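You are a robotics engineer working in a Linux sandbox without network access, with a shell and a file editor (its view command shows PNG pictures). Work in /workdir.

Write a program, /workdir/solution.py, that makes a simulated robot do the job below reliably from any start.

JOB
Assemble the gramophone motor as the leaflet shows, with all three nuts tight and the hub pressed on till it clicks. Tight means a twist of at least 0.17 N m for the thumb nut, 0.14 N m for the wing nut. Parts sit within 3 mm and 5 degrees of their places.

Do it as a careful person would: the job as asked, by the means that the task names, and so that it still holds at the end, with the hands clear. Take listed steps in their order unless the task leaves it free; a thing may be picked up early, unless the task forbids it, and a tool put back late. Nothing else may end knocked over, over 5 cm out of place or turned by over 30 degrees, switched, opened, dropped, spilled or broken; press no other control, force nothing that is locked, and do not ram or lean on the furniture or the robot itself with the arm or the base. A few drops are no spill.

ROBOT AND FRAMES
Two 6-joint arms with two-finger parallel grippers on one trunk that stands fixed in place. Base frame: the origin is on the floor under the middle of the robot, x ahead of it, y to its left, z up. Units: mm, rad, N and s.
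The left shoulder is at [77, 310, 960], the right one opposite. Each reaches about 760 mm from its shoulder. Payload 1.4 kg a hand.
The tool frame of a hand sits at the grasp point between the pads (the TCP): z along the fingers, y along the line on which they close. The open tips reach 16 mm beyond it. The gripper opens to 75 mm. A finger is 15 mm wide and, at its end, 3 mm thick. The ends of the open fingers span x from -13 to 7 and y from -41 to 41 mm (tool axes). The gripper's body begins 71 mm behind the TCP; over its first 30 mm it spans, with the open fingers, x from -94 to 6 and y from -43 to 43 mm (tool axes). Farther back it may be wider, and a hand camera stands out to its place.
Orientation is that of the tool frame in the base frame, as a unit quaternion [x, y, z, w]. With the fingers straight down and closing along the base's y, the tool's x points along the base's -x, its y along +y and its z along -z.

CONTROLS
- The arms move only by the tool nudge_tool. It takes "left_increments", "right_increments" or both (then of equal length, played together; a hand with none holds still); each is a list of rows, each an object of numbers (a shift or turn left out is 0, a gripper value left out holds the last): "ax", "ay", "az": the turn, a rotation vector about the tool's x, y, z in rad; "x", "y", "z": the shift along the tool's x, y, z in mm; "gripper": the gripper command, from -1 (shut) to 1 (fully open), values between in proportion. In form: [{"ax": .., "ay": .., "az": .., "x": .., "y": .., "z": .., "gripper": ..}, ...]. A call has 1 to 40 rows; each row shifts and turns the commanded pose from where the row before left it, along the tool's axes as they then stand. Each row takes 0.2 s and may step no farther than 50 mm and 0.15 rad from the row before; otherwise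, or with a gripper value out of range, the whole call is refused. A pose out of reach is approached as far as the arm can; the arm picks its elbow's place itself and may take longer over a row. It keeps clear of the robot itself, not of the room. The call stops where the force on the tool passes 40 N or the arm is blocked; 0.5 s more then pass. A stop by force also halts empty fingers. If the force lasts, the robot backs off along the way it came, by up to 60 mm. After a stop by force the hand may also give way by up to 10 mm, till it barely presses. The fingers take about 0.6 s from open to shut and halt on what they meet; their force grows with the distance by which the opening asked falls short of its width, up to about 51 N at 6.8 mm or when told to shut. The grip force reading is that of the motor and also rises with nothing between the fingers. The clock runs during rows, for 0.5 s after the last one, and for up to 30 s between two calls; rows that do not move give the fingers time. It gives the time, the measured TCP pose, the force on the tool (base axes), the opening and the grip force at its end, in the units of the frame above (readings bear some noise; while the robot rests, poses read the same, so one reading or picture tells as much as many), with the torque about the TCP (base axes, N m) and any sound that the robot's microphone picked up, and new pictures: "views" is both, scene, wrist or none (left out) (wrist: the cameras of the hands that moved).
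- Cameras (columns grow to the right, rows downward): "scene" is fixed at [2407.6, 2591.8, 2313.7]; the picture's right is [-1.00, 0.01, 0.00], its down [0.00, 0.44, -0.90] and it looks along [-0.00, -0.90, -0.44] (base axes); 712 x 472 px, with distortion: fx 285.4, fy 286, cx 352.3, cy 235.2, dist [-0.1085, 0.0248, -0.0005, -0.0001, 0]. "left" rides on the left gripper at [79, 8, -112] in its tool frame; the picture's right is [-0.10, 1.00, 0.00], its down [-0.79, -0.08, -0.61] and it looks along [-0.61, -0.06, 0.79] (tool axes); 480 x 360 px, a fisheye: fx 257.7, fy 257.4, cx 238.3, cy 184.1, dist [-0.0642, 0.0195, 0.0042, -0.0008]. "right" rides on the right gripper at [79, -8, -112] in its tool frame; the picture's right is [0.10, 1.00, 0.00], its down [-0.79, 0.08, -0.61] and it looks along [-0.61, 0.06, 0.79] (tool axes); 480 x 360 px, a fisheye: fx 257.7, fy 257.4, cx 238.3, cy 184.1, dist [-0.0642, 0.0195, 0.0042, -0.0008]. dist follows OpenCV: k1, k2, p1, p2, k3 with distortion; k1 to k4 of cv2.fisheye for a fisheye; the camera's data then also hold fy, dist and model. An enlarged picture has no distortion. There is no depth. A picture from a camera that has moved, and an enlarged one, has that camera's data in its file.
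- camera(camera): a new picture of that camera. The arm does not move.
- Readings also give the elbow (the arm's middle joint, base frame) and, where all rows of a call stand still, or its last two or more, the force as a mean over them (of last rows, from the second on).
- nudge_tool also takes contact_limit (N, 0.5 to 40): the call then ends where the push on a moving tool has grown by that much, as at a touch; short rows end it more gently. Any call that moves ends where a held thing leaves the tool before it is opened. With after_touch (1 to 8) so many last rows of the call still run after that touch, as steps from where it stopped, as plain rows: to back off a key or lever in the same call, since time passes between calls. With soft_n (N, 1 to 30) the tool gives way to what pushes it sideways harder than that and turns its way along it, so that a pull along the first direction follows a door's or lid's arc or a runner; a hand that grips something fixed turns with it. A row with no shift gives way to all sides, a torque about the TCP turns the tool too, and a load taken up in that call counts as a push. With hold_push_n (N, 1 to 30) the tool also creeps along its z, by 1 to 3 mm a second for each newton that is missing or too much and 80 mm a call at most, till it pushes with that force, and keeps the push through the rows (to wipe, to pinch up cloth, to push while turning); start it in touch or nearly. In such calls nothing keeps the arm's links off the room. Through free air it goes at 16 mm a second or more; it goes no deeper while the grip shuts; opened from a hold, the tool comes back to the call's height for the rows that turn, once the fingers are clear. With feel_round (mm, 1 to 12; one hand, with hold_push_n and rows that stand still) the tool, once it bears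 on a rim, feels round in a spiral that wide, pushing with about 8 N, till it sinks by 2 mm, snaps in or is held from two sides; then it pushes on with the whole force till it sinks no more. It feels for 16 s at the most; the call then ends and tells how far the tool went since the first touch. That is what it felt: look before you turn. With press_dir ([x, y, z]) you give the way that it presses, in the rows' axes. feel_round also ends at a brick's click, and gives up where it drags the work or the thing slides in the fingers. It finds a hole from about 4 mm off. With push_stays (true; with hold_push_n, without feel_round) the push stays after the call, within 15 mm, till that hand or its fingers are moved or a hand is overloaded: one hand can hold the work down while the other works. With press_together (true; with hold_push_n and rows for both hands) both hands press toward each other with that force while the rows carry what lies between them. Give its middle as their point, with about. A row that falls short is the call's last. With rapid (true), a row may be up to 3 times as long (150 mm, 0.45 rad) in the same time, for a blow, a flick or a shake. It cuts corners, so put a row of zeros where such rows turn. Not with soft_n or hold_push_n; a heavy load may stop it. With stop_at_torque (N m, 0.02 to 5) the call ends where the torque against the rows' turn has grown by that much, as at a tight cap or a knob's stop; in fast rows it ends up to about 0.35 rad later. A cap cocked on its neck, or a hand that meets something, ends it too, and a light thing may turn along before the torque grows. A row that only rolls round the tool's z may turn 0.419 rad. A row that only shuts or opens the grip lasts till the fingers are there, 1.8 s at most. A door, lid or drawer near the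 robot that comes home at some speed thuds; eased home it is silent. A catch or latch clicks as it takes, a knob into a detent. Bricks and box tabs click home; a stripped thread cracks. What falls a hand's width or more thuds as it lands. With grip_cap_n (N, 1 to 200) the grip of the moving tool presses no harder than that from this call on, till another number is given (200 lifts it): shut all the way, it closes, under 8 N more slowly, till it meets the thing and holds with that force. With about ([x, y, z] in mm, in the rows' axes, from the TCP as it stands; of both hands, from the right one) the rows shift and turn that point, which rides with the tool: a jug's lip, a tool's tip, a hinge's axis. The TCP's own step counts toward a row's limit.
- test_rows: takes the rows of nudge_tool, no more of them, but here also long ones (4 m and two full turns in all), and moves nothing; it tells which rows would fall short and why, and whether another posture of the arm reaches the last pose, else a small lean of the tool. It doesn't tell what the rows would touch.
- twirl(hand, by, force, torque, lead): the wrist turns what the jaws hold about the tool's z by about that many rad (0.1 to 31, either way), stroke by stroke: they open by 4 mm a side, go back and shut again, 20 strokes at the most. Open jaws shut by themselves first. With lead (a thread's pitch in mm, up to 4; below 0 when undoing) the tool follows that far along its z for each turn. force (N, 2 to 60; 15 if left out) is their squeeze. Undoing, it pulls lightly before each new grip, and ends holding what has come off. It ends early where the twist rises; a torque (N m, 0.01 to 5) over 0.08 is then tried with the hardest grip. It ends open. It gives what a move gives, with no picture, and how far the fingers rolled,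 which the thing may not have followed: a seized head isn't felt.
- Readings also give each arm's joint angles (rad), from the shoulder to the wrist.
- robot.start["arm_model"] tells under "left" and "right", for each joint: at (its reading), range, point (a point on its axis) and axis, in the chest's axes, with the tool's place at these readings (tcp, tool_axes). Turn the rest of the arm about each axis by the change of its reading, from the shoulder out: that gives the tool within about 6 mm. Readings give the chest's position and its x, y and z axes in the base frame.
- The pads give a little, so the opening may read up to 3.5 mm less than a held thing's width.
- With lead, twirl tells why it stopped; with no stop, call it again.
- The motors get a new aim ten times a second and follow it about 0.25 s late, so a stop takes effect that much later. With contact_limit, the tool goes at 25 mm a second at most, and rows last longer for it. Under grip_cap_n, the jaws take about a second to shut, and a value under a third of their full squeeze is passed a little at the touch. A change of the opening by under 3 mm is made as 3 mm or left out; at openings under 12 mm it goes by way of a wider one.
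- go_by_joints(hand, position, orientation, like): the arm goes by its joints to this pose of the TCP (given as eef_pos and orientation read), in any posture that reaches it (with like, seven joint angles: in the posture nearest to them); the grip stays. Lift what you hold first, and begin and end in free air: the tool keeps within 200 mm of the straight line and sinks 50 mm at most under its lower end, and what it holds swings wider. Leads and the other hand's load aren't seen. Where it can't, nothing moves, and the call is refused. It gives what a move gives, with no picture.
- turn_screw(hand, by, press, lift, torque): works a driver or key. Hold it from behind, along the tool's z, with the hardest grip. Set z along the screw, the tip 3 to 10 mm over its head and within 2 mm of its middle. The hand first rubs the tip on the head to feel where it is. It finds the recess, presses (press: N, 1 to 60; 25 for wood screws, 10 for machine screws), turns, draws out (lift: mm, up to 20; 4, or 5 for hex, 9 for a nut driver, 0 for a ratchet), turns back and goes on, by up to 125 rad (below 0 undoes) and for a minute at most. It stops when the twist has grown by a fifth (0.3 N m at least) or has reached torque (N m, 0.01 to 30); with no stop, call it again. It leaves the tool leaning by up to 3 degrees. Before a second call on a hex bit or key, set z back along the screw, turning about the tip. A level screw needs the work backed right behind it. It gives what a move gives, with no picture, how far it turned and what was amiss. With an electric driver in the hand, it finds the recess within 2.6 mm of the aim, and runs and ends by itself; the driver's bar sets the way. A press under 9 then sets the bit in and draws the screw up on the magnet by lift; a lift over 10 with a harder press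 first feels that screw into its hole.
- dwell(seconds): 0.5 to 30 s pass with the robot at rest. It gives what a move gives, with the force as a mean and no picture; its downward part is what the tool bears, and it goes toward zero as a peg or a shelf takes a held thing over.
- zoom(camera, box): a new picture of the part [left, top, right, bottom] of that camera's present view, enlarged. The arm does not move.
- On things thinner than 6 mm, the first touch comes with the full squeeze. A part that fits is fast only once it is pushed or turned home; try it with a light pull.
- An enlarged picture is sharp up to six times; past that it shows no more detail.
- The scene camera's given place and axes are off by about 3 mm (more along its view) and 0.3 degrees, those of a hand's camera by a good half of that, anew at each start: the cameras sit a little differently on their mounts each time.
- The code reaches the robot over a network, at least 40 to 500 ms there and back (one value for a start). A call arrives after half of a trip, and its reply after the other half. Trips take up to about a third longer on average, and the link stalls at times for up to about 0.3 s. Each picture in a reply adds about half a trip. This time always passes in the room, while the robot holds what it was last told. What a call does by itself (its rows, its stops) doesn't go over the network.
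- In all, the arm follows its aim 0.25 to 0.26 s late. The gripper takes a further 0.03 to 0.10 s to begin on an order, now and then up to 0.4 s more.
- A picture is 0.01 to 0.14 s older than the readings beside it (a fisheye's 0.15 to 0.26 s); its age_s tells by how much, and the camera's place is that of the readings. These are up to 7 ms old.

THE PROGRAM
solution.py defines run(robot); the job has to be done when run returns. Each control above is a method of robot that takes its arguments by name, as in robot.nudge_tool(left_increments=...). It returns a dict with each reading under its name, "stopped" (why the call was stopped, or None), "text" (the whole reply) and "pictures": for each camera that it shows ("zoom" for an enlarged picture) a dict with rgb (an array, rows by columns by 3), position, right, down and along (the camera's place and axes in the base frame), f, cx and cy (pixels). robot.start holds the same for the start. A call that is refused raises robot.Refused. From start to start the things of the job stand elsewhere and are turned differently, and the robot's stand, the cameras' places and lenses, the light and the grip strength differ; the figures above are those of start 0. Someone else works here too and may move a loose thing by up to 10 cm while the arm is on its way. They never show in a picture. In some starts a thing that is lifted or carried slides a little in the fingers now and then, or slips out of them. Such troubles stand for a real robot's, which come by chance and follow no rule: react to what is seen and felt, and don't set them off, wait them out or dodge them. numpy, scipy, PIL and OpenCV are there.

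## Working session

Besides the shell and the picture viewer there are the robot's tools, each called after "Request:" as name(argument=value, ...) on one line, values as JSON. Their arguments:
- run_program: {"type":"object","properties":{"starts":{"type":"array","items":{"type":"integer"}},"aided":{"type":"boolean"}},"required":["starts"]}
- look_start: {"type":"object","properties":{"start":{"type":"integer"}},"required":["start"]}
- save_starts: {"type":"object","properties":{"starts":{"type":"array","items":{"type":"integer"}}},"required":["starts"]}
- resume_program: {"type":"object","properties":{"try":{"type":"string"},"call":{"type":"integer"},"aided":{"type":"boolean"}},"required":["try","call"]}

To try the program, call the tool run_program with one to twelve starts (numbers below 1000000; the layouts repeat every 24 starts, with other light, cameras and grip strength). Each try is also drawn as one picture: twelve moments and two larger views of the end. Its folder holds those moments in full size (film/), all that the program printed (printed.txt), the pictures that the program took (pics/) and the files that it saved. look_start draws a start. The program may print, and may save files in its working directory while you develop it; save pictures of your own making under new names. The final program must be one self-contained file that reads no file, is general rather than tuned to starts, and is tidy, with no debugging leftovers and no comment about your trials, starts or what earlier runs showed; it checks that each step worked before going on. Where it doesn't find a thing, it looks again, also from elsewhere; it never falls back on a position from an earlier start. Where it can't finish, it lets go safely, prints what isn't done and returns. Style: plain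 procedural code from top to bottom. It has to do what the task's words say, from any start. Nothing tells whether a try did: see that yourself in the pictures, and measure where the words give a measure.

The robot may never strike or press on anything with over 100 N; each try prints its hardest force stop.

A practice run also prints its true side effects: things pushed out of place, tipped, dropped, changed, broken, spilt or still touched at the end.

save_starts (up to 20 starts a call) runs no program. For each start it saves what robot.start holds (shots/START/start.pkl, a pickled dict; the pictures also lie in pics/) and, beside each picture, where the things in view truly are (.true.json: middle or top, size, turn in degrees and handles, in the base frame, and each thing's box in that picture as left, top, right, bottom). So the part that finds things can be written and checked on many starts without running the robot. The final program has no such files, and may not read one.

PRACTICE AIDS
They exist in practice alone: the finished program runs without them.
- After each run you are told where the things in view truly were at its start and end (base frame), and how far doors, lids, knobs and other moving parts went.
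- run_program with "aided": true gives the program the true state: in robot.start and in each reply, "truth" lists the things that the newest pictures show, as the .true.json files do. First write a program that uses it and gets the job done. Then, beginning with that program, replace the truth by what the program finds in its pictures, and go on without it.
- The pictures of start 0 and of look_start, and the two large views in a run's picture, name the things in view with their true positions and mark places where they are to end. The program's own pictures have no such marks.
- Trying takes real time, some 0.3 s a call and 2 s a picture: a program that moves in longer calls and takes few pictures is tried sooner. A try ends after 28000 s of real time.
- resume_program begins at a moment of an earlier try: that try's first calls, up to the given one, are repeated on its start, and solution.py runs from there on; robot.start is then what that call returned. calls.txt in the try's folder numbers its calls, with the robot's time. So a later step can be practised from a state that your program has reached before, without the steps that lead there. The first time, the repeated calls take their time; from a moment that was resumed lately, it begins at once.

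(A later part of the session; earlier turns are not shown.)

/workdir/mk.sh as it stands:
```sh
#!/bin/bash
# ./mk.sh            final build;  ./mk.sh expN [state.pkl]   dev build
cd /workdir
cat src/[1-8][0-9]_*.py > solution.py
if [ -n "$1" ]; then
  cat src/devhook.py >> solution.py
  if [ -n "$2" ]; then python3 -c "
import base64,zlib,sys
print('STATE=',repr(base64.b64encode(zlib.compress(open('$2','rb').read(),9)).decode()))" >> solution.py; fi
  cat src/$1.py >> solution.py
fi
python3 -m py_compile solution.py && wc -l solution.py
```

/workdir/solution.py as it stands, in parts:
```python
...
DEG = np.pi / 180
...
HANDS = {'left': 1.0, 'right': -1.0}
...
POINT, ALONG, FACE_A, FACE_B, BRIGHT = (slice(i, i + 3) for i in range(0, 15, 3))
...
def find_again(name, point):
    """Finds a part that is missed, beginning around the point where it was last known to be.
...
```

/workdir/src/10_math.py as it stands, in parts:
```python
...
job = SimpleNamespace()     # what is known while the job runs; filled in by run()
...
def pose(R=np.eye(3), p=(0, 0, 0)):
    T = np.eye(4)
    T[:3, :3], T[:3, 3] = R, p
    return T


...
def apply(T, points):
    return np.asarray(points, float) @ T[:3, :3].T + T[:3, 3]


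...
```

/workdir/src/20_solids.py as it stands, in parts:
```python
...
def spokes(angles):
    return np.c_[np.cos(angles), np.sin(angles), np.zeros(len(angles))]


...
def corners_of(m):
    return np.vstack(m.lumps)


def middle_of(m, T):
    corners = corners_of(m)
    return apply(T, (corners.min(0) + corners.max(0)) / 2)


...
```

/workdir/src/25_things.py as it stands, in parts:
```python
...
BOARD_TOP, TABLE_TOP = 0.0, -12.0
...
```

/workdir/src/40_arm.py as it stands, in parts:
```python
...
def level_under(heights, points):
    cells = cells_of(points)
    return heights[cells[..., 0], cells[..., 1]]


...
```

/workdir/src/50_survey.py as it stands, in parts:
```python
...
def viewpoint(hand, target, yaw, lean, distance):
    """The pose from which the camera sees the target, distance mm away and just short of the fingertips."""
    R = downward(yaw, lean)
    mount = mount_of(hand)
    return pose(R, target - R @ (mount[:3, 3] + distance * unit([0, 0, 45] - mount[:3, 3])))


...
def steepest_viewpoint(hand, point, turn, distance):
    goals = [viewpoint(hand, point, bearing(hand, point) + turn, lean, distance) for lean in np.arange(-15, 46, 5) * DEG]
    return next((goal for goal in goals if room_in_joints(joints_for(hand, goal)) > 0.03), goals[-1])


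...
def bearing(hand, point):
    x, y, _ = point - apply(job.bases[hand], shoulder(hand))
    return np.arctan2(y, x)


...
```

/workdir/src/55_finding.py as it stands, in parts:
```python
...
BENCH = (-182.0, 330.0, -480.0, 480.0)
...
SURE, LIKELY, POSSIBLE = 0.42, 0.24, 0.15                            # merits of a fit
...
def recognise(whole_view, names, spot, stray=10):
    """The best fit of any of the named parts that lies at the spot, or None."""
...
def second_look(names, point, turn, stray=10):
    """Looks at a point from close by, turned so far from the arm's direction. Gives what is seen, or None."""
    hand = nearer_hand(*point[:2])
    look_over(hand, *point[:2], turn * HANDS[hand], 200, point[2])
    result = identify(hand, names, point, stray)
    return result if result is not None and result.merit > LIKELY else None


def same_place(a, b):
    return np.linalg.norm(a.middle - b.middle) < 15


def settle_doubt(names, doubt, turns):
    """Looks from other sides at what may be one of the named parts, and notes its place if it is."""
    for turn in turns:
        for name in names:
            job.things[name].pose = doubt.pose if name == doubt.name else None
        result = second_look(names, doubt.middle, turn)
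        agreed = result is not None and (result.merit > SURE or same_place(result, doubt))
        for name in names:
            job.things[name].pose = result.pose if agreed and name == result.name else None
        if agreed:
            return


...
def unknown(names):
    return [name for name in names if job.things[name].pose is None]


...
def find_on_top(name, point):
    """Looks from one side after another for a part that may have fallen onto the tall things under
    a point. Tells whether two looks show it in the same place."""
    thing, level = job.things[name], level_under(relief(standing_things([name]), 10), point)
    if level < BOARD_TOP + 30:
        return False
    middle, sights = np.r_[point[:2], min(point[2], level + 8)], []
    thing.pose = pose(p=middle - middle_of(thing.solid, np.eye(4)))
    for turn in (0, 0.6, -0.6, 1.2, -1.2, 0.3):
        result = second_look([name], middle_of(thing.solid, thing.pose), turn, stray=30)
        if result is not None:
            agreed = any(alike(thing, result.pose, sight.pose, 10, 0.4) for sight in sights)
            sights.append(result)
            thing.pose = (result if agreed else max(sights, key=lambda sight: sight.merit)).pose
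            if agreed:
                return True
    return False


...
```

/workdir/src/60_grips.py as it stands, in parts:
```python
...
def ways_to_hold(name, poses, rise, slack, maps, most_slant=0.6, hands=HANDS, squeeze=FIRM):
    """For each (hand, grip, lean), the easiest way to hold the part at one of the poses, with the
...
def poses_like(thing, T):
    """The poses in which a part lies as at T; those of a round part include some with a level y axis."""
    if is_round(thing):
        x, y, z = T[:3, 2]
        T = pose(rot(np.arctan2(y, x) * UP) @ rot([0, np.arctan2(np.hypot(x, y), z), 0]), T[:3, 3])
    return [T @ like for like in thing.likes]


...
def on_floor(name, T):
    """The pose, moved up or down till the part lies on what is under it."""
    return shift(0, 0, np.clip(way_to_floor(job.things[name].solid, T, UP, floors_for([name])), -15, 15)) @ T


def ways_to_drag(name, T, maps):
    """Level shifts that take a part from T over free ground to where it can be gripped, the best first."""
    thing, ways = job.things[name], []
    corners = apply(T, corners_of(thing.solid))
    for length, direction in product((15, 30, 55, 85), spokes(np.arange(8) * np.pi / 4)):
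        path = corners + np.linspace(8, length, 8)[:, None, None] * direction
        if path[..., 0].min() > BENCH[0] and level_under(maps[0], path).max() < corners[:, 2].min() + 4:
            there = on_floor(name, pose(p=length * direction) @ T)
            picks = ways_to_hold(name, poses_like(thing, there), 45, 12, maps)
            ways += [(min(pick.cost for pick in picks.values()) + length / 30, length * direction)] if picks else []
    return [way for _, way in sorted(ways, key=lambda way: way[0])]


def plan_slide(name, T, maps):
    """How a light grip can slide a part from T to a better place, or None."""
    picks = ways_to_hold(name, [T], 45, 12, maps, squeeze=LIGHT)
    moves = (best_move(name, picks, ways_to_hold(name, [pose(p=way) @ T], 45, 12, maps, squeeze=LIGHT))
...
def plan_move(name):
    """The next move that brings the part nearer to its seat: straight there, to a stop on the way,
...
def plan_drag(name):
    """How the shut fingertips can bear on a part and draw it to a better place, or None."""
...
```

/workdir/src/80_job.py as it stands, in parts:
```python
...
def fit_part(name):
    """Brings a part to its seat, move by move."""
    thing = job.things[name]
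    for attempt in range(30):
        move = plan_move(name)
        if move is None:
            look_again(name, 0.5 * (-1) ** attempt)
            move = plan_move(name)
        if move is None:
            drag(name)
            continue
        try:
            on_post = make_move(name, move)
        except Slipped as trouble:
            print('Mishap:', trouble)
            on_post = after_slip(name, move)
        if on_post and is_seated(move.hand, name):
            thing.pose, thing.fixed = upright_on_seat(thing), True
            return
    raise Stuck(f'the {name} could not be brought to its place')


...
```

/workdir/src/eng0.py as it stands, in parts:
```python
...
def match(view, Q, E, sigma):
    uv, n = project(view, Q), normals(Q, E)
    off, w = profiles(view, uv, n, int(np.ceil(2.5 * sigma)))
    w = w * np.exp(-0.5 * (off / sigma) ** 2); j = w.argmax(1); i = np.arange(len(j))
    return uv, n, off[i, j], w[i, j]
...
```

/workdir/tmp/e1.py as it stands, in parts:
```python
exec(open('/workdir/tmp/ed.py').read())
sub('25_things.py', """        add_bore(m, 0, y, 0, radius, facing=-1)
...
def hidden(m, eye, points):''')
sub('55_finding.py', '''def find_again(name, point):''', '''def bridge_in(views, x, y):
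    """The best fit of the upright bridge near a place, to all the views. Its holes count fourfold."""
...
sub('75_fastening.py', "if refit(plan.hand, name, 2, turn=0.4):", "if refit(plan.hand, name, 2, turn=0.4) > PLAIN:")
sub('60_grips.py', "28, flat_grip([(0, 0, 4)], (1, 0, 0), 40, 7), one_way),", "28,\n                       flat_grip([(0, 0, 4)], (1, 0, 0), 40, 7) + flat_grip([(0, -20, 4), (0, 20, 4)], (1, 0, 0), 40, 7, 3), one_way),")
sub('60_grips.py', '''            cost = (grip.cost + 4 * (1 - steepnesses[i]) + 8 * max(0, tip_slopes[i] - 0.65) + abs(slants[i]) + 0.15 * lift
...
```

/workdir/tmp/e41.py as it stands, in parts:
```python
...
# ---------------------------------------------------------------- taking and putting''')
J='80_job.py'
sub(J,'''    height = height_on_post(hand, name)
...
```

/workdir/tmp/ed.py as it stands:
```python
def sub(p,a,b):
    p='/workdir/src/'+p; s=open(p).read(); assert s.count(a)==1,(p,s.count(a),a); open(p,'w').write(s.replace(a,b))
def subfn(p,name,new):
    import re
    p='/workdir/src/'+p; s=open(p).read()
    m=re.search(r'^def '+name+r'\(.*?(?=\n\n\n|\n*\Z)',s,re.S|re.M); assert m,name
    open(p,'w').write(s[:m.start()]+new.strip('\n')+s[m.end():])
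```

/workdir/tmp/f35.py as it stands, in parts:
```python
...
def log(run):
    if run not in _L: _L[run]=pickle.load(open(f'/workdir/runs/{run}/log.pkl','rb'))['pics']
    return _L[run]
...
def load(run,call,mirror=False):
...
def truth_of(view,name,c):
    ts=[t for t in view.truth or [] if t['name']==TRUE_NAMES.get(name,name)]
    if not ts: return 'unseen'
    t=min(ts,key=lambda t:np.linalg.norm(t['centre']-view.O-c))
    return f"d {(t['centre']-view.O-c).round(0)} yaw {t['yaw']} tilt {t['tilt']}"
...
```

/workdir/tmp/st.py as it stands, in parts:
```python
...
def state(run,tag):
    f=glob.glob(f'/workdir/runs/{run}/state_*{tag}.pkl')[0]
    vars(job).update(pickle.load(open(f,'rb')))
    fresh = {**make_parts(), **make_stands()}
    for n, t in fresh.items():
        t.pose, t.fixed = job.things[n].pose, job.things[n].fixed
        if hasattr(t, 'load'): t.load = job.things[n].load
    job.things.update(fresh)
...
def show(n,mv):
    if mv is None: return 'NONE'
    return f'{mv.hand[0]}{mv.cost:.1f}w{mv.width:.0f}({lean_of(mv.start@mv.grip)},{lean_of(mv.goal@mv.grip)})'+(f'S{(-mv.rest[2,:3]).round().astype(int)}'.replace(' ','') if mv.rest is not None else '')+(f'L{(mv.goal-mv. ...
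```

```bash
cd /workdir && python3 - <<'E'
exec(open('/workdir/tmp/ed.py').read())
subfn('55_finding.py','settle_doubt','''
def settle_doubt(names, doubt, turns):
    """Looks from other sides at what may be one of the named parts, and notes its place if it is.
    If only one is missing, the doubtful fit serves as a first guess."""
    for turn in turns:
        job.things[names[0]].pose = doubt.pose if names == [doubt.name] else None
        result = second_look(names, doubt.middle, turn)
        job.things[names[0]].pose = None
        if result is not None and (result.merit > SURE or same_place(result, doubt)):
            job.things[result.name].pose = result.pose
            return
''')
E
time tmp/r63 C "."
```

```text
barrel           44 47 {'T': [44, 44, 18], 'F': [0, 0, 0]} {'T': [44, 44, 36], 'F': [0, 0, 0]}
brake            8 8 {'T': [8, 8, 8], 'F': [0, 0, 0]} {'T': [8, 8, 8], 'F': [0, 0, 0]}
bridge           7 10 {'T': [2, 2, 0], 'F': [4, 2, 0]} {'T': [1, 1, 0], 'F': [6, 4, 1]}
governor         3 3 {'T': [1, 1, 1], 'F': [1, 0, 0]} {'T': [2, 2, 1], 'F': [0, 0, 0]}
hub              48 54 {'T': [35, 31, 26], 'F': [1, 0, 0]} {'T': [37, 33, 26], 'F': [0, 0, 0]}
left pillar      12 18 {'T': [7, 6, 4], 'F': [3, 2, 1]} {'T': [8, 8, 5], 'F': [3, 2, 0]}
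left thumb nut   46 51 {'T': [46, 46, 41], 'F': [1, 1, 1]} {'T': [46, 46, 41], 'F': [1, 1, 1]}
pawl             87 100 {'T': [87, 87, 77], 'F': [0, 0, 0]} {'T': [87, 87, 77], 'F': [0, 0, 0]}
ratchet          52 61 {'T': [46, 45, 33], 'F': [0, 0, 0]} {'T': [46, 45, 33], 'F': [0, 0, 0]}
right thumb nut  55 72 {'T': [53, 53, 49], 'F': [2, 2, 1]} {'T': [53, 53, 49], 'F': [2, 2, 1]}
second wheel     27 34 {'T': [15, 10, 3], 'F': [0, 0, 0]} {'T': [22, 21, 14], 'F': [0, 0, 0]}
spindle          18 24 {'T': [7, 4, 1], 'F': [0, 0, 0]} {'T': [12, 10, 3], 'F': [3, 3, 0]}
wing nut         69 74 {'T': [67, 67, 60], 'F': [1, 0, 0]} {'T': [67, 67, 59], 'F': [1, 0, 0]}
                 476 556 {'T': [418, 404, 321], 'F': [13, 7, 3]} {'T': [433, 425, 352], 'F': [16, 12, 3]}
real	5m2.522s
user	9m56.613s
sys	0m1.200s
```

```bash
cd /workdir && python3 - <<'E'
exec(open('/workdir/tmp/ed.py').read())
sub('55_finding.py',"if level < BOARD_TOP + 30:","if level < BOARD_TOP + 12:")
sub('55_finding.py',"may have fallen onto the tall things under\n    a point. Tells","may have fallen onto the things under a point.\n    Tells")
sub('80_job.py',"for attempt in range(30):","for attempt in range(50):")
subfn('60_grips.py','ways_to_drag','''
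def ways_to_drag(name, T, maps):
    """Level shifts that take a part from T over free ground to where it can be gripped, the best first.
    Those that graze another thing come last."""
    thing, ways = job.things[name], []
    corners = apply(T, corners_of(thing.solid))
    inward, limit = 0.4 * (middle_of(thing.solid, T) - corners), corners[:, 2].min() + 4
    for length, direction in product((15, 30, 55, 85), spokes(np.arange(16) * np.pi / 8)):
        path = corners + np.linspace(8, length, 8)[:, None, None] * direction
        if path[..., 0].min() > BENCH[0] and level_under(maps[0], path + inward).max() < limit:
            there = on_floor(name, pose(p=length * direction) @ T)
            picks = ways_to_hold(name, poses_like(thing, there), 45, 12, maps)
            cost = length / 30 + 10 * (level_under(maps[0], path).max() > limit)
            ways += [(min(pick.cost for pick in picks.values()) + cost, length * direction)] if picks else []
    return [way for _, way in sorted(ways, key=lambda way: way[0])]
''')
E
cat tmp/st.py; ls runs/055_start193/*.pkl
cat > tmp/t65.py <<'E'
exec(open('/workdir/tmp/f35.py').read())
# survey identifies: compare with what was logged
n=bad=0
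for run in sys.argv[1:]:
    for l in open(f'/workdir/runs/{run}/printed.txt'):
        m=re.match(r"\[(\d+) .*identify (left|right) (\d+|\[.*?\]) \[\s*([-\d. ]+)\] -> (True|False) (?:\(([a-z ]+) merit ([-\d.]+))?",l)
        if 'PLAN' in l: break
        if not m: continue
        v=load(run,int(m[1])); names=unknown(job.parts)
        r=recognise(v,names,np.array(m[4].split(),float))
        old=(m[6],float(m[7])) if m[5]=='True' else (None,0); new=(r.name,r.merit) if r and r.merit>POSSIBLE else (None,0)
        n+=1
        if old[0]!=new[0] or new[1]<old[1]-0.06: print(run,m[1],old,new[0],round(new[1],2),r and truth_of(v,r.name,r.middle),flush=True)
print(n)
E
export OMP_NUM_THREADS=1; (python3 tmp/t65.py $(cd runs; ls -d 055_*) > tmp/t65a.txt 2>&1 &) 
```

```text
exec(open('/workdir/tmp/dev.py').read())
def state(run,tag):
    f=glob.glob(f'/workdir/runs/{run}/state_*{tag}.pkl')[0]
    vars(job).update(pickle.load(open(f,'rb')))
    fresh = {**make_parts(), **make_stands()}
    for n, t in fresh.items():
        t.pose, t.fixed = job.things[n].pose, job.things[n].fixed
        if hasattr(t, 'load'): t.load = job.things[n].load
    job.things.update(fresh)
def lean_of(T): return round(np.degrees(np.arctan2(-T[2,0],-T[2,2])))
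def show(n,mv):
    if mv is None: return 'NONE'
    return f'{mv.hand[0]}{mv.cost:.1f}w{mv.width:.0f}({lean_of(mv.start@mv.grip)},{lean_of(mv.goal@mv.grip)})'+(f'S{(-mv.rest[2,:3]).round().astype(int)}'.replace(' ','') if mv.rest is not None else '')+(f'L{(mv.goal-mv.start)[:2,3].round().astype(int)}' if mv.squeeze<100 else '')
runs/055_start193/log.pkl
runs/055_start193/state_0019_cal_left.pkl
runs/055_start193/state_0042_cal_right.pkl
runs/055_start193/state_0077_survey.pkl
runs/055_start193/state_0092_found_barrel.pkl
runs/055_start193/state_0129_barrel.pkl
runs/055_start193/state_0147_found_spindle.pkl
runs/055_start193/state_0169_spindle.pkl
runs/055_start193/state_0187_found_second_wheel.pkl
runs/055_start193/state_0225_second_wheel.pkl
runs/055_start193/state_0249_governor.pkl
runs/055_start193/state_0275_brake.pkl
runs/055_start193/state_0305_left_pillar.pkl
runs/055_start193/state_0339_right_pillar.pkl
runs/055_start193/state_0364_bridge.pkl
runs/055_start193/state_0418_left_thumb_nut.pkl
runs/055_start193/state_0435_found_right_thumb_nut.pkl
runs/055_start193/state_0491_found_pawl.pkl
runs/055_start193/state_0542_pawl.pkl
runs/055_start193/state_0580_found_ratchet.pkl
runs/055_start193/state_0673_ratchet.pkl
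runs/055_start193/state_0701_found_wing_nut.pkl
runs/055_start193/state_0799_wing_nut.pkl
runs/055_start193/state_0814_found_hub.pkl
runs/055_start193/state_0841_hub.pkl
```

```bash
cd /workdir && cat > tmp/t66.py <<'E'
exec(open('/workdir/tmp/st.py').read())
state('055_start193','found_right_thumb_nut'); n='right thumb nut'
P=pickle.load(open('/workdir/runs/055_start193/log.pkl','rb'))['pics']
for call in (457,459,471,473):
    p=[p for p in P if p['call']>=call][0]
    job.things[n].pose=p['poses'][n][0]; t=time.time()
    print(call,middle_of(job.things[n].solid,job.things[n].pose),show(n,plan_move(n)),end=' ')
    job.things[n].pose=on_floor(n,job.things[n].pose); d=plan_drag(n); print(d and (d.hand,d.way,round(d.cost,1)),round(time.time()-t))
E
OMP_NUM_THREADS=1 python3 tmp/t66.py; cat src/exp23.py src/exp29.py; sed -n 1,400p src/devhook.py | grep -n "SKIPPED" -B22 -A14
```

```text
457 [   4.72 -134.97   13.39] NONE ('right', array([-85.,   0.,   0.]), np.float64(0.6)) 1
459 [   5.07 -135.79   16.92] NONE ('right', array([ 21.21, -21.21,   0.  ]), np.float64(0.5)) 2
471 [   8.9  -131.15   13.66] NONE ('right', array([-50.81, -21.05,   0.  ]), np.float64(0.6)) 1
473 [   8.75 -130.43   13.33] NONE ('right', array([-78.53, -32.53,   0.  ]), np.float64(0.6)) 1
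LAST='pawl'
CHANCE=0.4
C=SimpleNamespace(rng=None,rows=None,done=set(),since=None,on=True)
def _arm_drop(ok,name,move):
    if C.rng is None:
        p=job.robot.start['left_eef_pos']; C.rng=np.random.default_rng(int(abs(p[0]*p[1])*100)); C.on=not np.allclose(p,[274.0, 446.5, 1005.0],atol=0.3)
    C.rows=None
    if ok and C.on and name!='bridge' and name not in C.done and move.squeeze==FIRM:
        C.done.add(name)
        if C.rng.random()<CHANCE: C.rows=int(C.rng.integers(3,24))
wrapfn('take',_arm_drop)
_send=send
def send(hand,aims,gap=None,**k):
    if job.held is None or C.rows is None: return _send(hand,aims,gap,**k)
    if C.rows>=len(aims):
        C.rows-=len(aims); return _send(hand,aims,gap,**k)
    n,C.rows=C.rows,None
    batch=[job.aims[hand]]+[within_limits(hand,A) for A in aims[:n+2]]
    rows=[row_between(A,B) for A,B in zip(batch,batch[1:])]; rows[n]['gripper']=float(min(1,2*(job.held.width+3)/FULL_GAP-1))
    note_reading(job.robot.nudge_tool(**{hand+'_increments':rows})); job.aims[hand]=job.read_poses[hand]
    say('DROP',job.held.name,(tool_pose(hand)@job.held.pose)[:3,3].round()); C.since=DEV.calls
    raise Slipped('dropped')
def _report(r,name):
    if C.since is not None: say('RESULT',name,'ok' if job.things[name].fixed else 'FAIL',DEV.calls-C.since,'calls')
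    C.since=None
wrapfn('fit_part',_report)
wrapfn('after_slip',lambda r,name,mv: checkpoint('found_'+name))
177-wrapfn('fit_part', lambda r, name: checkpoint(name))
178-_run, _begin, _survey, _fit_part = run, begin, survey, fit_part
179-def run(robot):
180-    try:
181-        _run(Spy(robot))
182-    except Exception:
183-        traceback.print_exc(file=sys.stdout)
184-    finally:
185-        dump()
186-def begin(robot):
187-    restore(robot, STATE) if 'STATE' in globals() else _begin(robot)
188-def survey():
189-    try:
190-        if 'unexplored' in job.things: _survey()
191-    except Exception:
192-        traceback.print_exc(file=sys.stdout); raise
193-def fit_part(name):
194-    if job.things[name].fixed: return
195-    try:
196-        _fit_part(name)
197-    except Stuck as e:
198-        if name not in ('pawl', 'ratchet', 'wing nut', 'left thumb nut', 'right thumb nut'): raise
199:        print('SKIPPED', name, e)
200-        if job.held is not None: lay_aside()
201-    except Exception:
202-        traceback.print_exc(file=sys.stdout); raise
203-    if name == globals().get('LAST'): raise Stuck('dev stop')
```

```bash
cd /workdir && grep -n "def restore" -A16 src/devhook.py; ls runs/055_start198/*.pkl | tail -2; ls runs/055_start196/*.pkl | tail -1; ls runs/055_start194/*.pkl | grep nut; cat tmp/t65a.txt
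cat > src/exp30.py <<'E'
_fp30=fit_part
def fit_part(name):
    if name==LAST:
        for s in job.stands: job.things[s].load.pop(name,None)
        job.things[name].pose=None; job.parked={h: h!=HAND for h in HANDS}
        find_again(name,np.array(POINT,float))
    _fp30(name)
E
./mk.sh exp30 $(ls runs/055_start198/state_*_spindle.pkl); echo "LAST,POINT,HAND='second wheel',(84.5,-122.2,94.4),'right'" >> solution.py
```

```text
67:def restore(robot, blob):
68-    import base64, zlib
69-    vars(job).update(pickle.loads(zlib.decompress(base64.b64decode(blob)))); job.robot = robot; DEV.calls = job.dev_calls; DEV.origin = job.dev_origin
70-    job.reading = robot.start; job.clicked = getattr(job, 'clicked', False)
71-    fresh = {**make_parts(), **make_stands()}
72-    for n, t in fresh.items():
73-        t.pose, t.fixed = job.things[n].pose, job.things[n].fixed
74-        if hasattr(t, 'load'): t.load = job.things[n].load
75-    job.things.update(fresh); job.things['bed'].solid = make_bed()
76-def dump():
77-    pickle.dump(dict(moves=DEV.moves, pics=DEV.pics), open('log.pkl', 'wb'))
78-def slack(h): return (aim_for(h, tool_pose(h)) - job.aims[h])[2, 3]
79-def F(h): return np.array(job.reading[h+'_ft_force'])
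80-def wrapfn(name, after):
81-    g = globals()
82-    if name not in g: return
83-    f = g[name]
runs/055_start198/state_0151_barrel.pkl
runs/055_start198/state_0189_spindle.pkl
runs/055_start196/state_0127_barrel.pkl
runs/055_start194/state_0446_left_thumb_nut.pkl
runs/055_start194/state_0500_right_thumb_nut.pkl
runs/055_start194/state_0670_found_wing_nut.pkl
runs/055_start194/state_0758_wing_nut.pkl
2867 solution.py
```

```bash
cd /workdir && sed -i "s/        job.things\[name\].pose=None; job.parked/        note_reading(job.robot.start); job.aims=dict(job.read_poses); job.things[name].pose=None; job.parked/" src/exp30.py && ./mk.sh exp30 $(ls runs/055_start198/state_*_spindle.pkl); echo "LAST,POINT,HAND='second wheel',(84.5,-122.2,94.4),'right'" >> solution.py; sed -n '200,204p' runs/055_start198/calls.txt | cut -c1-100
```

```text
2867 solution.py
200 331.3 s nudge_tool
201 332.4 s nudge_tool
202 334.3 s nudge_tool
203 336.2 s nudge_tool
204 336.4 s camera
```

Request:
resume_program(try="055_start198", call=202, aided=true)

```text
start 198: the program ran to its end; ended at 334 s after 0 calls; force stops 0; side effects: none; picture: runs/056_start198/film.png
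truly, at the start (base frame, mm): spring barrel middle [574.0, 250.0, 768.0], turned -11.0 degrees; turntable spindle middle [570.0, -320.0, 805.0], turned -90.0 degrees; governor middle [570.0, -250.0, 789.0], turned -90.0 degrees; speed brake middle [497.0, -310.0, 790.0], turned -90.0 degrees; pillar middle [490.0, -185.0, 791.0], turned -90.0 degrees; pillar middle [490.0, -245.0, 791.0], turned -90.0 degrees; motor bridge middle [475.0, 283.0, 771.0], turned -90.0 degrees; pawl middle [311.0, 13.0, 743.0], turned -77.0 degrees; ratchet wheel middle [689.0, 275.0, 744.0], turned 91.0 degrees; thumb nut middle [367.0, -255.0, 759.0], turned 0.0 degrees; thumb nut middle [313.0, 177.0, 750.0], turned 157.0 degrees; wing nut middle [371.0, 99.0, 760.0], turned -80.0 degrees; turntable hub middle [581.0, 164.0, 768.0], turned -78.0 degrees; motor bed middle [465.0, 15.0, 804.0], turned -90.0 degrees; repair board middle [475.0, 15.0, 746.0], turned -90.0 degrees; bridge rest middle [475.0, 283.0, 757.0], turned -90.0 degrees
truly, at the end (base frame, mm): spring barrel middle [465.0, 65.0, 786.0], turned -164.0 degrees; second wheel middle [586.0, -134.0, 775.0], turned -10.0 degrees; turntable spindle middle [465.0, -16.0, 813.0], turned -60.0 degrees; governor middle [570.0, -250.0, 789.0], turned -90.0 degrees; speed brake middle [497.0, -310.0, 790.0], turned -90.0 degrees; pillar middle [490.0, -185.0, 791.0], turned -90.0 degrees; pillar middle [490.0, -245.0, 791.0], turned -90.0 degrees; motor bridge middle [472.0, 288.0, 771.0], turned -92.0 degrees; pawl middle [311.0, 13.0, 743.0], turned -77.0 degrees; ratchet wheel middle [689.0, 275.0, 744.0], turned 91.0 degrees; thumb nut middle [367.0, -255.0, 759.0], turned 0.0 degrees; thumb nut middle [313.0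, 177.0, 750.0], turned 157.0 degrees; wing nut middle [370.0, 101.0, 760.0], turned -80.0 degrees; turntable hub middle [576.0, 162.0, 771.0], turned -87.0 degrees; peg board middle [530.0, -245.0, 767.0], turned -90.0 degrees; motor bed middle [465.0, 15.0, 804.0], turned -90.0 degrees
Traceback (most recent call last):
  File "solution.py", line 2837, in run
    _run(Spy(robot))
    ~~~~^^^^^^^^^^^^
  File "solution.py", line 2641, in run
    begin(robot)
    ~~~~~^^^^^^^
  File "solution.py", line 2843, in begin
    restore(robot, STATE) if 'STATE' in globals() else _begin(robot)
    ~~~~~~~^^^^^^^^^^^^^^
  File "solution.py", line 2727, in restore
    fresh = {**make_parts(), **make_stands()}
               ~~~~~~~~~~^^
  File "solution.py", line 1746, in make_parts
    'barrel': part(make_barrel(), 3.6, shift(0, ARBOR, WASHER_TOP), 87,
                   ~~~~~~~~~~~^^
  File "solution.py", line 389, in make_barrel
    add_gear(m, 72, spur(34.75, 37), 0, 4)
    ~~~~~~~~^^^^^^^^^^^^^^^^^^^^^^^^^^^^^^
  File "solution.py", line 255, in add_gear
    add_line(m, a + z1 * UP, b + z1 * UP, out, UP, tooth=pitch)
    ~~~~~~~~^^^^^^^^^^^^^^^^^^^^^^^^^^^^^^^^^^^^^^^^^^^^^^^^^^^
  File "solution.py", line 171, in add_line
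    add_edge(m, points, unit(b - a), face_a, face_b, **kind)
    ~~~~~~~~^^^^^^^^^^^^^^^^^^^^^^^^^^^^^^^^^^^^^^^^^^^^^^^^
  File "solution.py", line 159, in add_edge
    rows[:, columns] = value
    ~~~~^^^^^^^^^^^^
IndexError: only integers, slices (`:`), ellipsis (`...`), numpy.newaxis (`None`) and integer or boolean arrays are valid indices
```

```bash
cd /workdir && sed -i 's/POINT/LOST_AT/; s/h!=HAND /h!=LOST_BY /' src/exp30.py && ./mk.sh exp30 $(ls runs/055_start198/state_*_spindle.pkl); echo "LAST,LOST_AT,LOST_BY='second wheel',(84.5,-122.2,94.4),'right'" >> solution.py; cat tmp/t65a.txt
```

```text
2867 solution.py
055_start192 79 ('right thumb nut', 0.67) right thumb nut 0.59 d [ 1. -0.  2.] yaw 89.0 tilt 0
055_start193 59 (None, 0) barrel 0.34 d [-3. -1. -1.] yaw 113.0 tilt 0
055_start193 61 (None, 0) barrel 0.32 d [ 2.  1. -5.] yaw 113.0 tilt 0
055_start194 59 (None, 0) barrel 0.27 d [-1. -1.  0.] yaw 45.0 tilt 0
055_start194 61 (None, 0) barrel 0.28 d [-1. -1.  0.] yaw 45.0 tilt 0
055_start194 63 (None, 0) barrel 0.31 d [-1. -1.  1.] yaw 45.0 tilt 0
055_start194 71 (None, 0) wing nut 0.16 d [-187.  117.  -11.] yaw -32.0 tilt 90
121
```

Request:
resume_program(try="055_start198", call=202, aided=true)

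```text
start 198: the program ran to its end; ended at 433 s after 55 calls; force stops 0; side effects: none; picture: runs/057_start198/film.png
truly, at the start (base frame, mm): spring barrel middle [574.0, 250.0, 768.0], turned -11.0 degrees; turntable spindle middle [570.0, -320.0, 805.0], turned -90.0 degrees; governor middle [570.0, -250.0, 789.0], turned -90.0 degrees; speed brake middle [497.0, -310.0, 790.0], turned -90.0 degrees; pillar middle [490.0, -185.0, 791.0], turned -90.0 degrees; pillar middle [490.0, -245.0, 791.0], turned -90.0 degrees; motor bridge middle [475.0, 283.0, 771.0], turned -90.0 degrees; pawl middle [311.0, 13.0, 743.0], turned -77.0 degrees; ratchet wheel middle [689.0, 275.0, 744.0], turned 91.0 degrees; thumb nut middle [367.0, -255.0, 759.0], turned 0.0 degrees; thumb nut middle [313.0, 177.0, 750.0], turned 157.0 degrees; wing nut middle [371.0, 99.0, 760.0], turned -80.0 degrees; turntable hub middle [581.0, 164.0, 768.0], turned -78.0 degrees; motor bed middle [465.0, 15.0, 804.0], turned -90.0 degrees; repair board middle [475.0, 15.0, 746.0], turned -90.0 degrees; bridge rest middle [475.0, 283.0, 757.0], turned -90.0 degrees
truly, at the end (base frame, mm): spring barrel middle [465.0, 65.0, 786.0], turned -164.0 degrees; second wheel middle [465.0, 20.0, 798.0], turned -126.0 degrees; turntable spindle middle [465.0, -16.0, 813.0], turned -60.0 degrees; governor middle [570.0, -250.0, 789.0], turned -90.0 degrees; speed brake middle [497.0, -310.0, 790.0], turned -90.0 degrees; pillar middle [490.0, -185.0, 791.0], turned -90.0 degrees; pillar middle [490.0, -245.0, 791.0], turned -90.0 degrees; motor bridge middle [472.0, 288.0, 771.0], turned -92.0 degrees; pawl middle [311.0, 13.0, 743.0], turned -77.0 degrees; ratchet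 wheel middle [689.0, 275.0, 744.0], turned 91.0 degrees; thumb nut middle [367.0, -255.0, 759.0], turned 0.0 degrees; thumb nut middle [313.0, 177.0, 750.0], turned 157.0 degrees; wing nut middle [370.0, 101.0, 760.0], turned -80.0 degrees; turntable hub middle [576.0, 162.0, 771.0], turned -87.0 degrees; bridge rest middle [475.0, 283.0, 757.0], turned -90.0 degrees; peg board middle [530.0, -245.0, 767.0], turned -90.0 degrees
 miss [-3.4 -0.9 -2.2  0.1  0.1 -0.3] gap 38.1 
[219 t=395 r=81/45]   ov21 identify left ['second wheel'] [ 127.89 -151.23   25.52] -> True (second wheel merit 0.42 score 0.43 [ 119.9 -151.    26.2] head -152 tilt 76 TRUE [ 121. -149.   23.] d [ 1.  2. -3.] yaw -10.0 tilt 75)
[221 t=399 r=84/48]   ov22 refit left second wheel score 0.46/190 moved [-1.1 -0.9  0.8 -0.1 -0.  -0. ] [ 118.8 -151.9   26.9] head 27 tilt 76 TRUE [ 121. -149.   23.] d [ 2.  3. -4.] yaw -10.0 tilt 75
[222 t=400 r=85/49]     steer drop 0.0 miss [-0.5 -1.4 -0.7 -0.1  0.  -0.2] z 40.3 slack 2.3 Fz -1.9
[223 t=401 r=87/51]   took second wheel True gap 16.2 grip force 55.9
[225 t=408 r=95/59]   travel left miss [-2.5 -0.6  1.2  0.3 -0.3 -0.8] gap 16.2 weight 1.6
[226 t=408 r=96/60]   ov23 held second wheel True score 0.40 moved [-0.4  0.2 -0.  -0.1  0.1  0.1] gap 16.2 [  2.6   6.2 125.8] head -14 tilt 0 TRUE [  3.   7. 124.] d [ 0.  1. -2.] yaw -126.0 tilt 0
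[227 t=408 r=98/61]   ov24 bed_offset left score 0.60/917 moved [-0.1 -1.5  1.3 -0.1 -0.2  0.1] 
[228 t=410 r=99/63]     steer drop 0.0 miss [-1.1  0.7 -2.2 -0.2  0.1  0.1] z 156.3 slack 0.8 Fz -0.8
[229 t=410 r=100/64]   ov25 bed_offset left score 0.60/913 moved [ 0.2  0.1  0.1 -0.  -0.   0. ] 
[230 t=411 r=102/65]     steer drop 6.0 miss [-0.6  0.5  3.8 -0.   0.4  0.1] z 152.5 slack 3.1 Fz -1.8
[231 t=412 r=103/66]     steer drop 4.8 miss [1.2 0.4 5.2 0.1 0.1 0.3] z 147.3 slack 2.6 Fz -1.1
[232 t=413 r=104/67]     steer drop 0.3 miss [-0.1 -1.  -0.4 -0.   0.1  0.2] z 147.7 slack 3.3 Fz 0.4
[233 t=414 r=105/68]     steer drop 0.3 miss [ 0.2  0.8  0.4  0.   0.  -0.1] z 147.3 slack 3.2 Fz -0.8
[234 t=415 r=106/69]     steer drop 0.3 miss [-0.9 -0.7  0.2 -0.   0.  -0.2] z 147.2 slack 3.3 Fz 0.7
[235 t=416 r=107/70]     steer drop 0.3 miss [ 0.4  1.  -0.2 -0.   0.1 -0.1] z 147.3 slack 3.8 Fz -0.8
[236 t=418 r=113/77]     steer drop 9.1 miss [ 0.2 -1.4 12.1 -0.1 -0.2 -0.2] z 135.2 slack 9.5 Fz 1.0
[236 t=418 r=113/77]   touch_down True goal [-6.25  5.08 78.22]
[238 t=424 r=128/92]   lowered, height 0.3
[242 t=428 r=135/97]   ov26 bed_offset left score 0.63/983 moved [-0.5 -1.1  1.2 -0.2 -0.6 -0.1] 
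[243 t=428 r=136/98]   ov27 HEIGHT second wheel 0.0 score 0.39 [ 0.2  4.9 45.9] head -15 tilt 0 TRUE [ 0.  5. 46.] d [-0.  0.  0.] yaw -126.0 tilt 0
[243 t=428 r=136/98] checkpoint second wheel
Stopped: Stuck('dev stop')
Not done: governor, brake, left pillar, right pillar, bridge, left thumb nut, right thumb nut, pawl, ratchet, wing nut, hub
```

```bash
cd /workdir && ./mk.sh exp30 $(ls runs/055_start196/state_*_barrel.pkl | tail -1); echo "LAST,LOST_AT,LOST_BY='spindle',(104.5,-219,127.6),'right'" >> solution.py
```

```text
2867 solution.py
```

Request:
resume_program(try="055_start196", call=139, aided=true)

```text
start 196: the program ran to its end; ended at 328 s after 69 calls; force stops 0; side effects: none; picture: runs/058_start196/film.png
truly, at the start (base frame, mm): spring barrel middle [651.0, 140.0, 763.0], turned -109.0 degrees; second wheel middle [570.0, -320.0, 788.0], turned -90.0 degrees; turntable spindle middle [570.0, -470.0, 805.0], turned -90.0 degrees; governor middle [570.0, -400.0, 789.0], turned -90.0 degrees; speed brake middle [497.0, -460.0, 790.0], turned -90.0 degrees; pillar middle [490.0, -335.0, 791.0], turned -90.0 degrees; pillar middle [490.0, -395.0, 791.0], turned -90.0 degrees; motor bridge middle [475.0, 133.0, 771.0], turned -90.0 degrees; pawl middle [341.0, -98.0, 757.0], turned -80.0 degrees; ratchet wheel middle [542.0, 34.0, 756.0], turned 171.0 degrees; thumb nut middle [422.0, -470.0, 759.0], turned 100.0 degrees; thumb nut middle [398.0, -413.0, 759.0], turned -27.0 degrees; wing nut middle [390.0, 159.0, 760.0], turned 77.0 degrees; turntable hub middle [587.0, -78.0, 768.0], turned 28.0 degrees; bridge rest middle [475.0, 133.0, 757.0], turned -90.0 degrees; motor bed middle [465.0, -135.0, 804.0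], turned -90.0 degrees
truly, at the end (base frame, mm): spring barrel middle [465.0, -85.0, 786.0], turned -103.0 degrees; second wheel middle [570.0, -320.0, 788.0], turned -90.0 degrees; turntable spindle middle [465.0, -166.0, 813.0], turned -61.0 degrees; governor middle [570.0, -400.0, 789.0], turned -90.0 degrees; speed brake middle [497.0, -460.0, 790.0], turned -90.0 degrees; pillar middle [490.0, -335.0, 791.0], turned -90.0 degrees; pillar middle [490.0, -395.0, 791.0], turned -90.0 degrees; motor bridge middle [475.0, 133.0, 771.0], turned -90.0 degrees; pawl middle [341.0, -98.0, 757.0], turned -80.0 degrees; ratchet wheel middle [542.0, 34.0, 756.0], turned 171.0 degrees; thumb nut middle [422.0, -470.0, 759.0], turned 100.0 degrees; thumb nut middle [398.0, -413.0, 759.0], turned -27.0 degrees; wing nut middle [390.0, 161.0, 760.0], turned 77.0 degrees; turntable hub middle [587.0, -78.0, 768.0], turned 28.0 degrees; peg board middle [530.0, -395.0, 767.0], turned -90.0 degrees; motor bed middle [465.0, -135.0, 804.0], turned -90.0 degrees
0.4 -3.3  0.   0.6 -0.2] z 64.8 slack 2.2 Fz 1.7
[168 t=294 r=333/92]     steer drop 12.3 miss [-3.1  0.2  7.4  0.1  1.4 -0.2] z 57.3 slack 7.0 Fz 3.5
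[171 t=298 r=342/100] PLAN spindle right cost 1.2 leans -12 35 from [ -73.5  -187.5    32.37] w7 to SEAT
[172 t=301 r=344/102]   travel right miss [-0.2 -0.2 -1.2 -0.4  0.4 -0. ] gap 26.7 
[173 t=301 r=345/102]   ov20 identify right ['spindle'] [ -73.5  -187.5    32.37] -> True (spindle merit 0.50 score 0.53 [ -74.7 -190.3   34.9] head -29 tilt 46 TRUE [ -71. -190.   31.] d [ 4.  0. -4.] yaw -73.0 tilt 49)
[175 t=303 r=347/104]   ov21 refit right spindle score 0.55/172 moved [ 0.3 -1.2  0.3 -0.1  0.6 -0.2] [ -74.4 -191.6   35.1] head 9 tilt 47 TRUE [ -71. -190.   31.] d [ 3.  2. -4.] yaw -73.0 tilt 49
[176 t=305 r=348/105]     steer drop 0.0 miss [ 1.7 -0.7 -0.3  0.1 -0.  -0.1] z 57.3 slack 1.2 Fz 0.9
[177 t=305 r=349/106]     steer drop 0.0 miss [-0.1 -0.8  0.2 -0.  -0.  -0.1] z 56.9 slack 1.0 Fz 0.4
[178 t=306 r=351/109]   took spindle True gap 5.9 grip force 56.9
[180 t=311 r=358/116]   travel right miss [-2.5  1.1 -2.7 -0.   0.3  0. ] gap 5.9 weight 0.5
[181 t=311 r=360/117]   ov22 held spindle True score 0.37 moved [-0.   0.1  0.  -0.   0.1  0. ] gap 5.9 [  2.5 -31.9  97.8] head 15 tilt 0 TRUE [  5. -32.  96.] d [ 3. -0. -2.] yaw -61.0 tilt 2
[182 t=311 r=361/118]   ov23 bed_offset right score 0.68/1020 moved [-0.7  0.5  1.4  0.1  0.1  0.1] 
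[183 t=312 r=363/120]     steer drop 0.0 miss [-0.1  0.7  0.7  0.1 -0.   0. ] z 121.4 slack 0.1 Fz 0.0
[184 t=312 r=364/120]   ov24 bed_offset right score 0.68/1025 moved [ 0.2  0.2 -0.3  0.  -0.   0.1] 
[185 t=314 r=365/122]     steer drop 6.0 miss [ 0.3 -0.8  4.6  0.1 -0.1 -0.1] z 117.0 slack 1.7 Fz -0.2
[186 t=314 r=366/123]     steer drop 1.7 miss [ 0.3 -0.5  2.6  0.2 -0.1 -0.1] z 114.4 slack 0.8 Fz -0.1
[187 t=316 r=373/130]     steer drop 8.3 miss [ 0.6  0.4 10.3  0.1 -0.   0.1] z 104.1 slack 5.9 Fz -0.1
[187 t=316 r=373/130]   touch_down True goal [ -1.01 -30.66  92.73]
[190 t=321 r=391/148]   lowered, height 2.6
[194 t=325 r=401/157]   ov25 bed_offset right score 0.70/1028 moved [-0.7  0.7  1.4  0.1  0.2  0.3] 
[195 t=325 r=403/158]   ov26 HEIGHT spindle -0.1 score 0.50 [ -0.8 -31.1  60.9] head 15 tilt 0 TRUE [  0. -31.  61.] d [1. 0. 0.] yaw -61.0 tilt 0
[195 t=325 r=403/158] checkpoint spindle
Stopped: Stuck('dev stop')
Not done: second wheel, governor, brake, left pillar, right pillar, bridge, left thumb nut, right thumb nut, pawl, ratchet, wing nut, hub
```

```bash
cd /workdir && ./mk.sh exp30 runs/055_start193/state_0435_found_right_thumb_nut.pkl; echo "LAST,LOST_AT,LOST_BY='right thumb nut',(0,-100,86),'right'" >> solution.py
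```

```text
2867 solution.py
```

Request:
resume_program(try="055_start193", call=469, aided=true)

```text
start 193: the program ran to its end; ended at 1023 s after 170 calls; force stops 0; side effects: none; picture: runs/059_start193/film.png
truly, at the start (base frame, mm): spring barrel middle [664.0, 239.0, 756.0], turned 113.0 degrees; second wheel middle [570.0, -220.0, 788.0], turned -90.0 degrees; turntable spindle middle [570.0, -370.0, 805.0], turned -90.0 degrees; governor middle [570.0, -300.0, 789.0], turned -90.0 degrees; speed brake middle [497.0, -360.0, 790.0], turned -90.0 degrees; pillar middle [490.0, -235.0, 791.0], turned -90.0 degrees; pillar middle [490.0, -295.0, 791.0], turned -90.0 degrees; motor bridge middle [475.0, 233.0, 771.0], turned -90.0 degrees; pawl middle [361.0, 141.0, 757.0], turned 121.0 degrees; ratchet wheel middle [558.0, 176.0, 756.0], turned 27.0 degrees; thumb nut middle [344.0, -198.0, 759.0], turned -60.0 degrees; thumb nut middle [367.0, 208.0, 759.0], turned -106.0 degrees; wing nut middle [314.0, -77.0, 750.0], turned -179.0 degrees; turntable hub middle [615.0, 6.0, 768.0], turned -164.0 degrees; bridge rest middle [475.0, 233.0, 757.0], turned -90.0 degrees; peg board middle [530.0, -295.0, 767.0], turned -90.0 degrees
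truly, at the end (base frame, mm): spring barrel middle [465.0, 15.0, 786.0], turned 40.0 degrees; second wheel middle [464.0, -30.0, 798.0], turned -33.0 degrees; turntable spindle middle [465.0, -66.0, 813.0], turned 117.0 degrees; governor middle [464.0, -95.0, 799.0], turned -15.0 degrees; speed brake middle [436.0, -94.0, 798.0], turned -90.0 degrees; pillar middle [465.0, 65.0, 799.0], turned -35.0 degrees; pillar middle [465.0, -136.0, 799.0], turned -176.0 degrees; motor bridge middle [465.0, -35.0, 839.0], turned -90.0 degrees; pawl middle [361.0, 141.0, 757.0], turned 121.0 degrees; thumb nut middle [465.0, -135.0, 845.0], turned -156.0 degrees; thumb nut middle [465.0, 65.0, 845.0], turned -129.0 degrees; wing nut middle [312.0, -77.0, 749.0], turned 180.0 degrees; turntable hub middle [615.0, 6.0, 768.0], turned -164.0 degrees; bridge rest middle [474.0, 233.0, 757.0], turned -90.0 degrees; peg board middle [530.0, -295.0, 767.0], turned -90.0 degrees
32.8 grip 0.0 stop False miss [-1.2  0.6 -0.7 -0.3  0.3  0. ] Tz -0.03 Fz 1.5 lead [-0.2  1.  -1.5]
[589 t=984 r=1496/365]     swing to -104 at -104 gap 20.2/22.0 grip 12.8 stop False miss [-0.1 -1.5  0.4  0.2  0.4 -0.1] Tz 0.03 Fz 0.3 lead [-0.7  1.2 -1.8]
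[590 t=987 r=1501/370]     swing to 104 at 104 gap 32.4/32.0 grip 0.1 stop False miss [-0.3  0.4 -0.2 -0.2  0.2 -0. ] Tz 0.02 Fz -0.6 lead [-0.7  1.2 -1.8]
[591 t=990 r=1513/382]     swing to -104 at -104 gap 20.2/23.0 grip 17.2 stop False miss [-0.9 -0.2 -0.1 -0.2  0.2 -0.1] Tz 0.04 Fz 0.2 lead [-0.8  1.4 -1.9]
[592 t=993 r=1517/386]     swing to 104 at 104 gap 32.4/33.1 grip 0.1 stop False miss [-0.4  0.2 -0.4 -0.1  0.1 -0. ] Tz -0.02 Fz -0.1 lead [-0.8  1.4 -1.9]
[593 t=997 r=1535/403]     swing to -104 at -104 gap 20.2/22.0 grip 10.4 stop False miss [-0.3 -1.3  1.1  0.   0.6 -0.2] Tz 0.1 Fz 0.2 lead [-0.9  1.5 -2. ]
[594 t=1000 r=1538/407]     swing to 104 at 104 gap 32.4/32.0 grip 0.0 stop False miss [-0.2  1.1 -0.6 -0.2  0.2  0. ] Tz -0.02 Fz 0.3 lead [-0.9  1.5 -2. ]
[595 t=1004 r=1555/424]     swing to -104 at -104 gap 20.2/23.0 grip 17.2 stop False miss [ 0.3 -1.2  0.6  0.3  0.6 -0.2] Tz 0.03 Fz 0.3 lead [-1.   1.9 -2.3]
[596 t=1007 r=1559/427]     swing to 104 at 104 gap 32.4/32.9 grip 0.1 stop False miss [ 0.5  0.  -0.9  0.   0.1 -0. ] Tz 0.0 Fz -0.7 lead [-1.   1.9 -2.3]
[597 t=1007 r=1575/444] STOPPED stopped in row 7 (right hand): the torque grew by the amount asked; the commanded pose is now the measured one
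[597 t=1011 r=1575/444]     swing to -104 at -8 gap 20.2/22.0 grip 9.7 stop True miss [-0.8 -1.6 -0.7  0.2  0.4  0.1] Tz -0.06 Fz -1.6 lead [-0.8  1.9 -2.6]
[598 t=1012 r=1577/446]     swing to 34 at 35 gap 32.4/32.8 grip 0.2 stop False miss [-0.1 -0.4  2.2  0.1  0.2  0. ] Tz -0.05 Fz -0.5 lead [-0.8  1.9 -2.6]
[599 t=1012 r=1591/460] STOPPED stopped in row 6 (right hand): the torque grew by the amount asked; the commanded pose is now the measured one
[599 t=1016 r=1591/460]     swing to -34 at 23 gap 0.0/21.4 grip 55.1 stop True miss [ 0.3 -0.5  2.2  0.1  0.1  0. ] Tz -0.01 Fz 0.6 lead [-0.8  1.7 -1.7]
[603 t=1019 r=1600/468]   ov41 bed_offset right score 0.61/1123 moved [ 0.  -0.1  1.7 -0.1 -0.1 -0.4] 
[604 t=1019 r=1601/469]   ov42 HEIGHT right thumb nut -0.8 score 0.48 [   0.1 -100.1   92.1] head -29 tilt 0 TRUE [   0. -100.   93.] d [-0.  0.  1.] yaw -156.0 tilt 0
[604 t=1019 r=1601/469] checkpoint right thumb nut
Stopped: Stuck('dev stop')
Not done: pawl, ratchet, wing nut, hub
```

```bash
cd /workdir && ls runs | tail -3 && ./mk.sh && python3 tmp/lint.py; awk 'length>120{print FILENAME": "FNR": "length}' src/[1-8][0-9]_*.py; grep -n "import os\|environ\|GRAIN\|FACTOR" solution.py; mkdir -p old/src_059 && cp src/[1-8][0-9]_*.py old/src_059/; tmp/g 059_start193 0 560 "PLAN|drag|took|Mishap" 130 | head -40
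```

```text
057_start198
058_start196
059_start193
2656 solution.py
line 1270 121
unused globals {'run'}
shadow in spin {'angle'}
shadow in wrap {'angle'}
shadow in edge_maps {'angle'}
shadow in without_lines {'angle'}
shadow in fisheye_pixels {'angle'}
shadow in look_over {'angle'}
shadow in alike {'angle'}
shadow in refit {'angle'}
shadow in refit_held {'angle'}
shadow in plan_turning {'angle'}
shadow in swung_to {'angle'}
shadow in swing {'angle'}
dups set() 252
src/50_survey.py: 87: 121
[447] PLAN right thumb nut NONE [10.3 -132.2 14.8] head 3 tilt 65 d [-1. 0. -4.] yaw -6.0 tilt 64
[449] PLAN right thumb nut NONE [9.7 -130.8 14.9] head 2 tilt 66 d [-1. -1. -4.] yaw -6.0 tilt 64
[449] drag plan ('right', array([-50.81, -21.05, 0. ]), np.float64(0.6030673696437286), array([0., 0., -1.]), array([-0.31, 0.95, 
[461] dragged [-45.1 -155.2 14.5] head 3 tilt 66 d [54. 23. -4.] yaw 1.0 tilt 60
[461] PLAN right thumb nut right cost 2.2 leans 36 -30 from [-45.08 -155.23 12.02] w23 to SEAT
[468] took right thumb nut False gap 75.1 grip force 0.1
[468] PLAN right thumb nut NONE [8.9 -132.1 13. ] head 36 tilt 63 d [0. 0. -2.] yaw 1.0 tilt 60
[470] PLAN right thumb nut NONE [9.6 -130.7 15.8] head 40 tilt 63 d [-1. -1. -5.] yaw 1.0 tilt 60
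[470] drag plan ('right', array([-0., -30., 0.]), np.float64(0.6034474449181128), array([0., 0., -1.]), array([-0.31, 0.95, 0. ]))
[480] dragged [9.5 -160.1 14. ] head 40 tilt 62 d [-5. 24. -3.] yaw -44.0 tilt 90
[480] PLAN right thumb nut right cost 2.3 leans 42 -20 from [9.51 -160.05 19.54] w23 to SEAT
[482] took right thumb nut False gap 43.0 grip force 0.0
[482] PLAN right thumb nut NONE [5.7 -134.3 11.7] head -123 tilt 92 d [-1. -2. -1.] yaw -44.0 tilt 90
[484] PLAN right thumb nut NONE [5. -133.7 13.8] head -47 tilt 90 d [0. -2. -3.] yaw -44.0 tilt 90
[484] drag plan ('right', array([-85., 0., 0.]), np.float64(0.5921737987116085), array([0., 0., -1.]), array([-0.3 , 0.95, 0. ]))
[498] dragged [-83.2 -135.8 15.5] head -51 tilt 91 d [73. -5. -4.] yaw -134.0 tilt 156
[498] PLAN right thumb nut right cost 4.3 leans 41 -50 from [-83.17 -135.84 11.99] w23 to SEAT
[507] took right thumb nut False gap 75.1 grip force 0.0
[507] PLAN right thumb nut right cost 10.3 leans 39 -30 from [-10.69 -141.23 12.79] w23 to [-85.5 -222. 11.8] head -63 tilt 90 
[514] took right thumb nut True gap 21.1 grip force 55.6
[522] PLAN right thumb nut right cost 4.5 leans -35 55 from [-85.5 -222. 11.78] w23 to SEAT
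[528] took right thumb nut True gap 21.2 grip force 54.9
```

```bash
cd /workdir && python3 - <<'E'
exec(open('/workdir/tmp/ed.py').read())
sub('50_survey.py',"""    goals = [viewpoint(hand, point, bearing(hand, point) + turn, lean, distance) for lean in np.arange(-15, 46, 5) * DEG]
""","""    yaw = bearing(hand, point) + turn
    goals = [viewpoint(hand, point, yaw, lean, distance) for lean in np.arange(-15, 46, 5) * DEG]
""")
E
./mk.sh && python3 tmp/lint.py | grep -v shadow; cp solution.py old/solution_060.py; cp src/[1-8][0-9]_*.py old/src_059/
```

```text
2657 solution.py
unused globals {'run'}
dups set() 252
```

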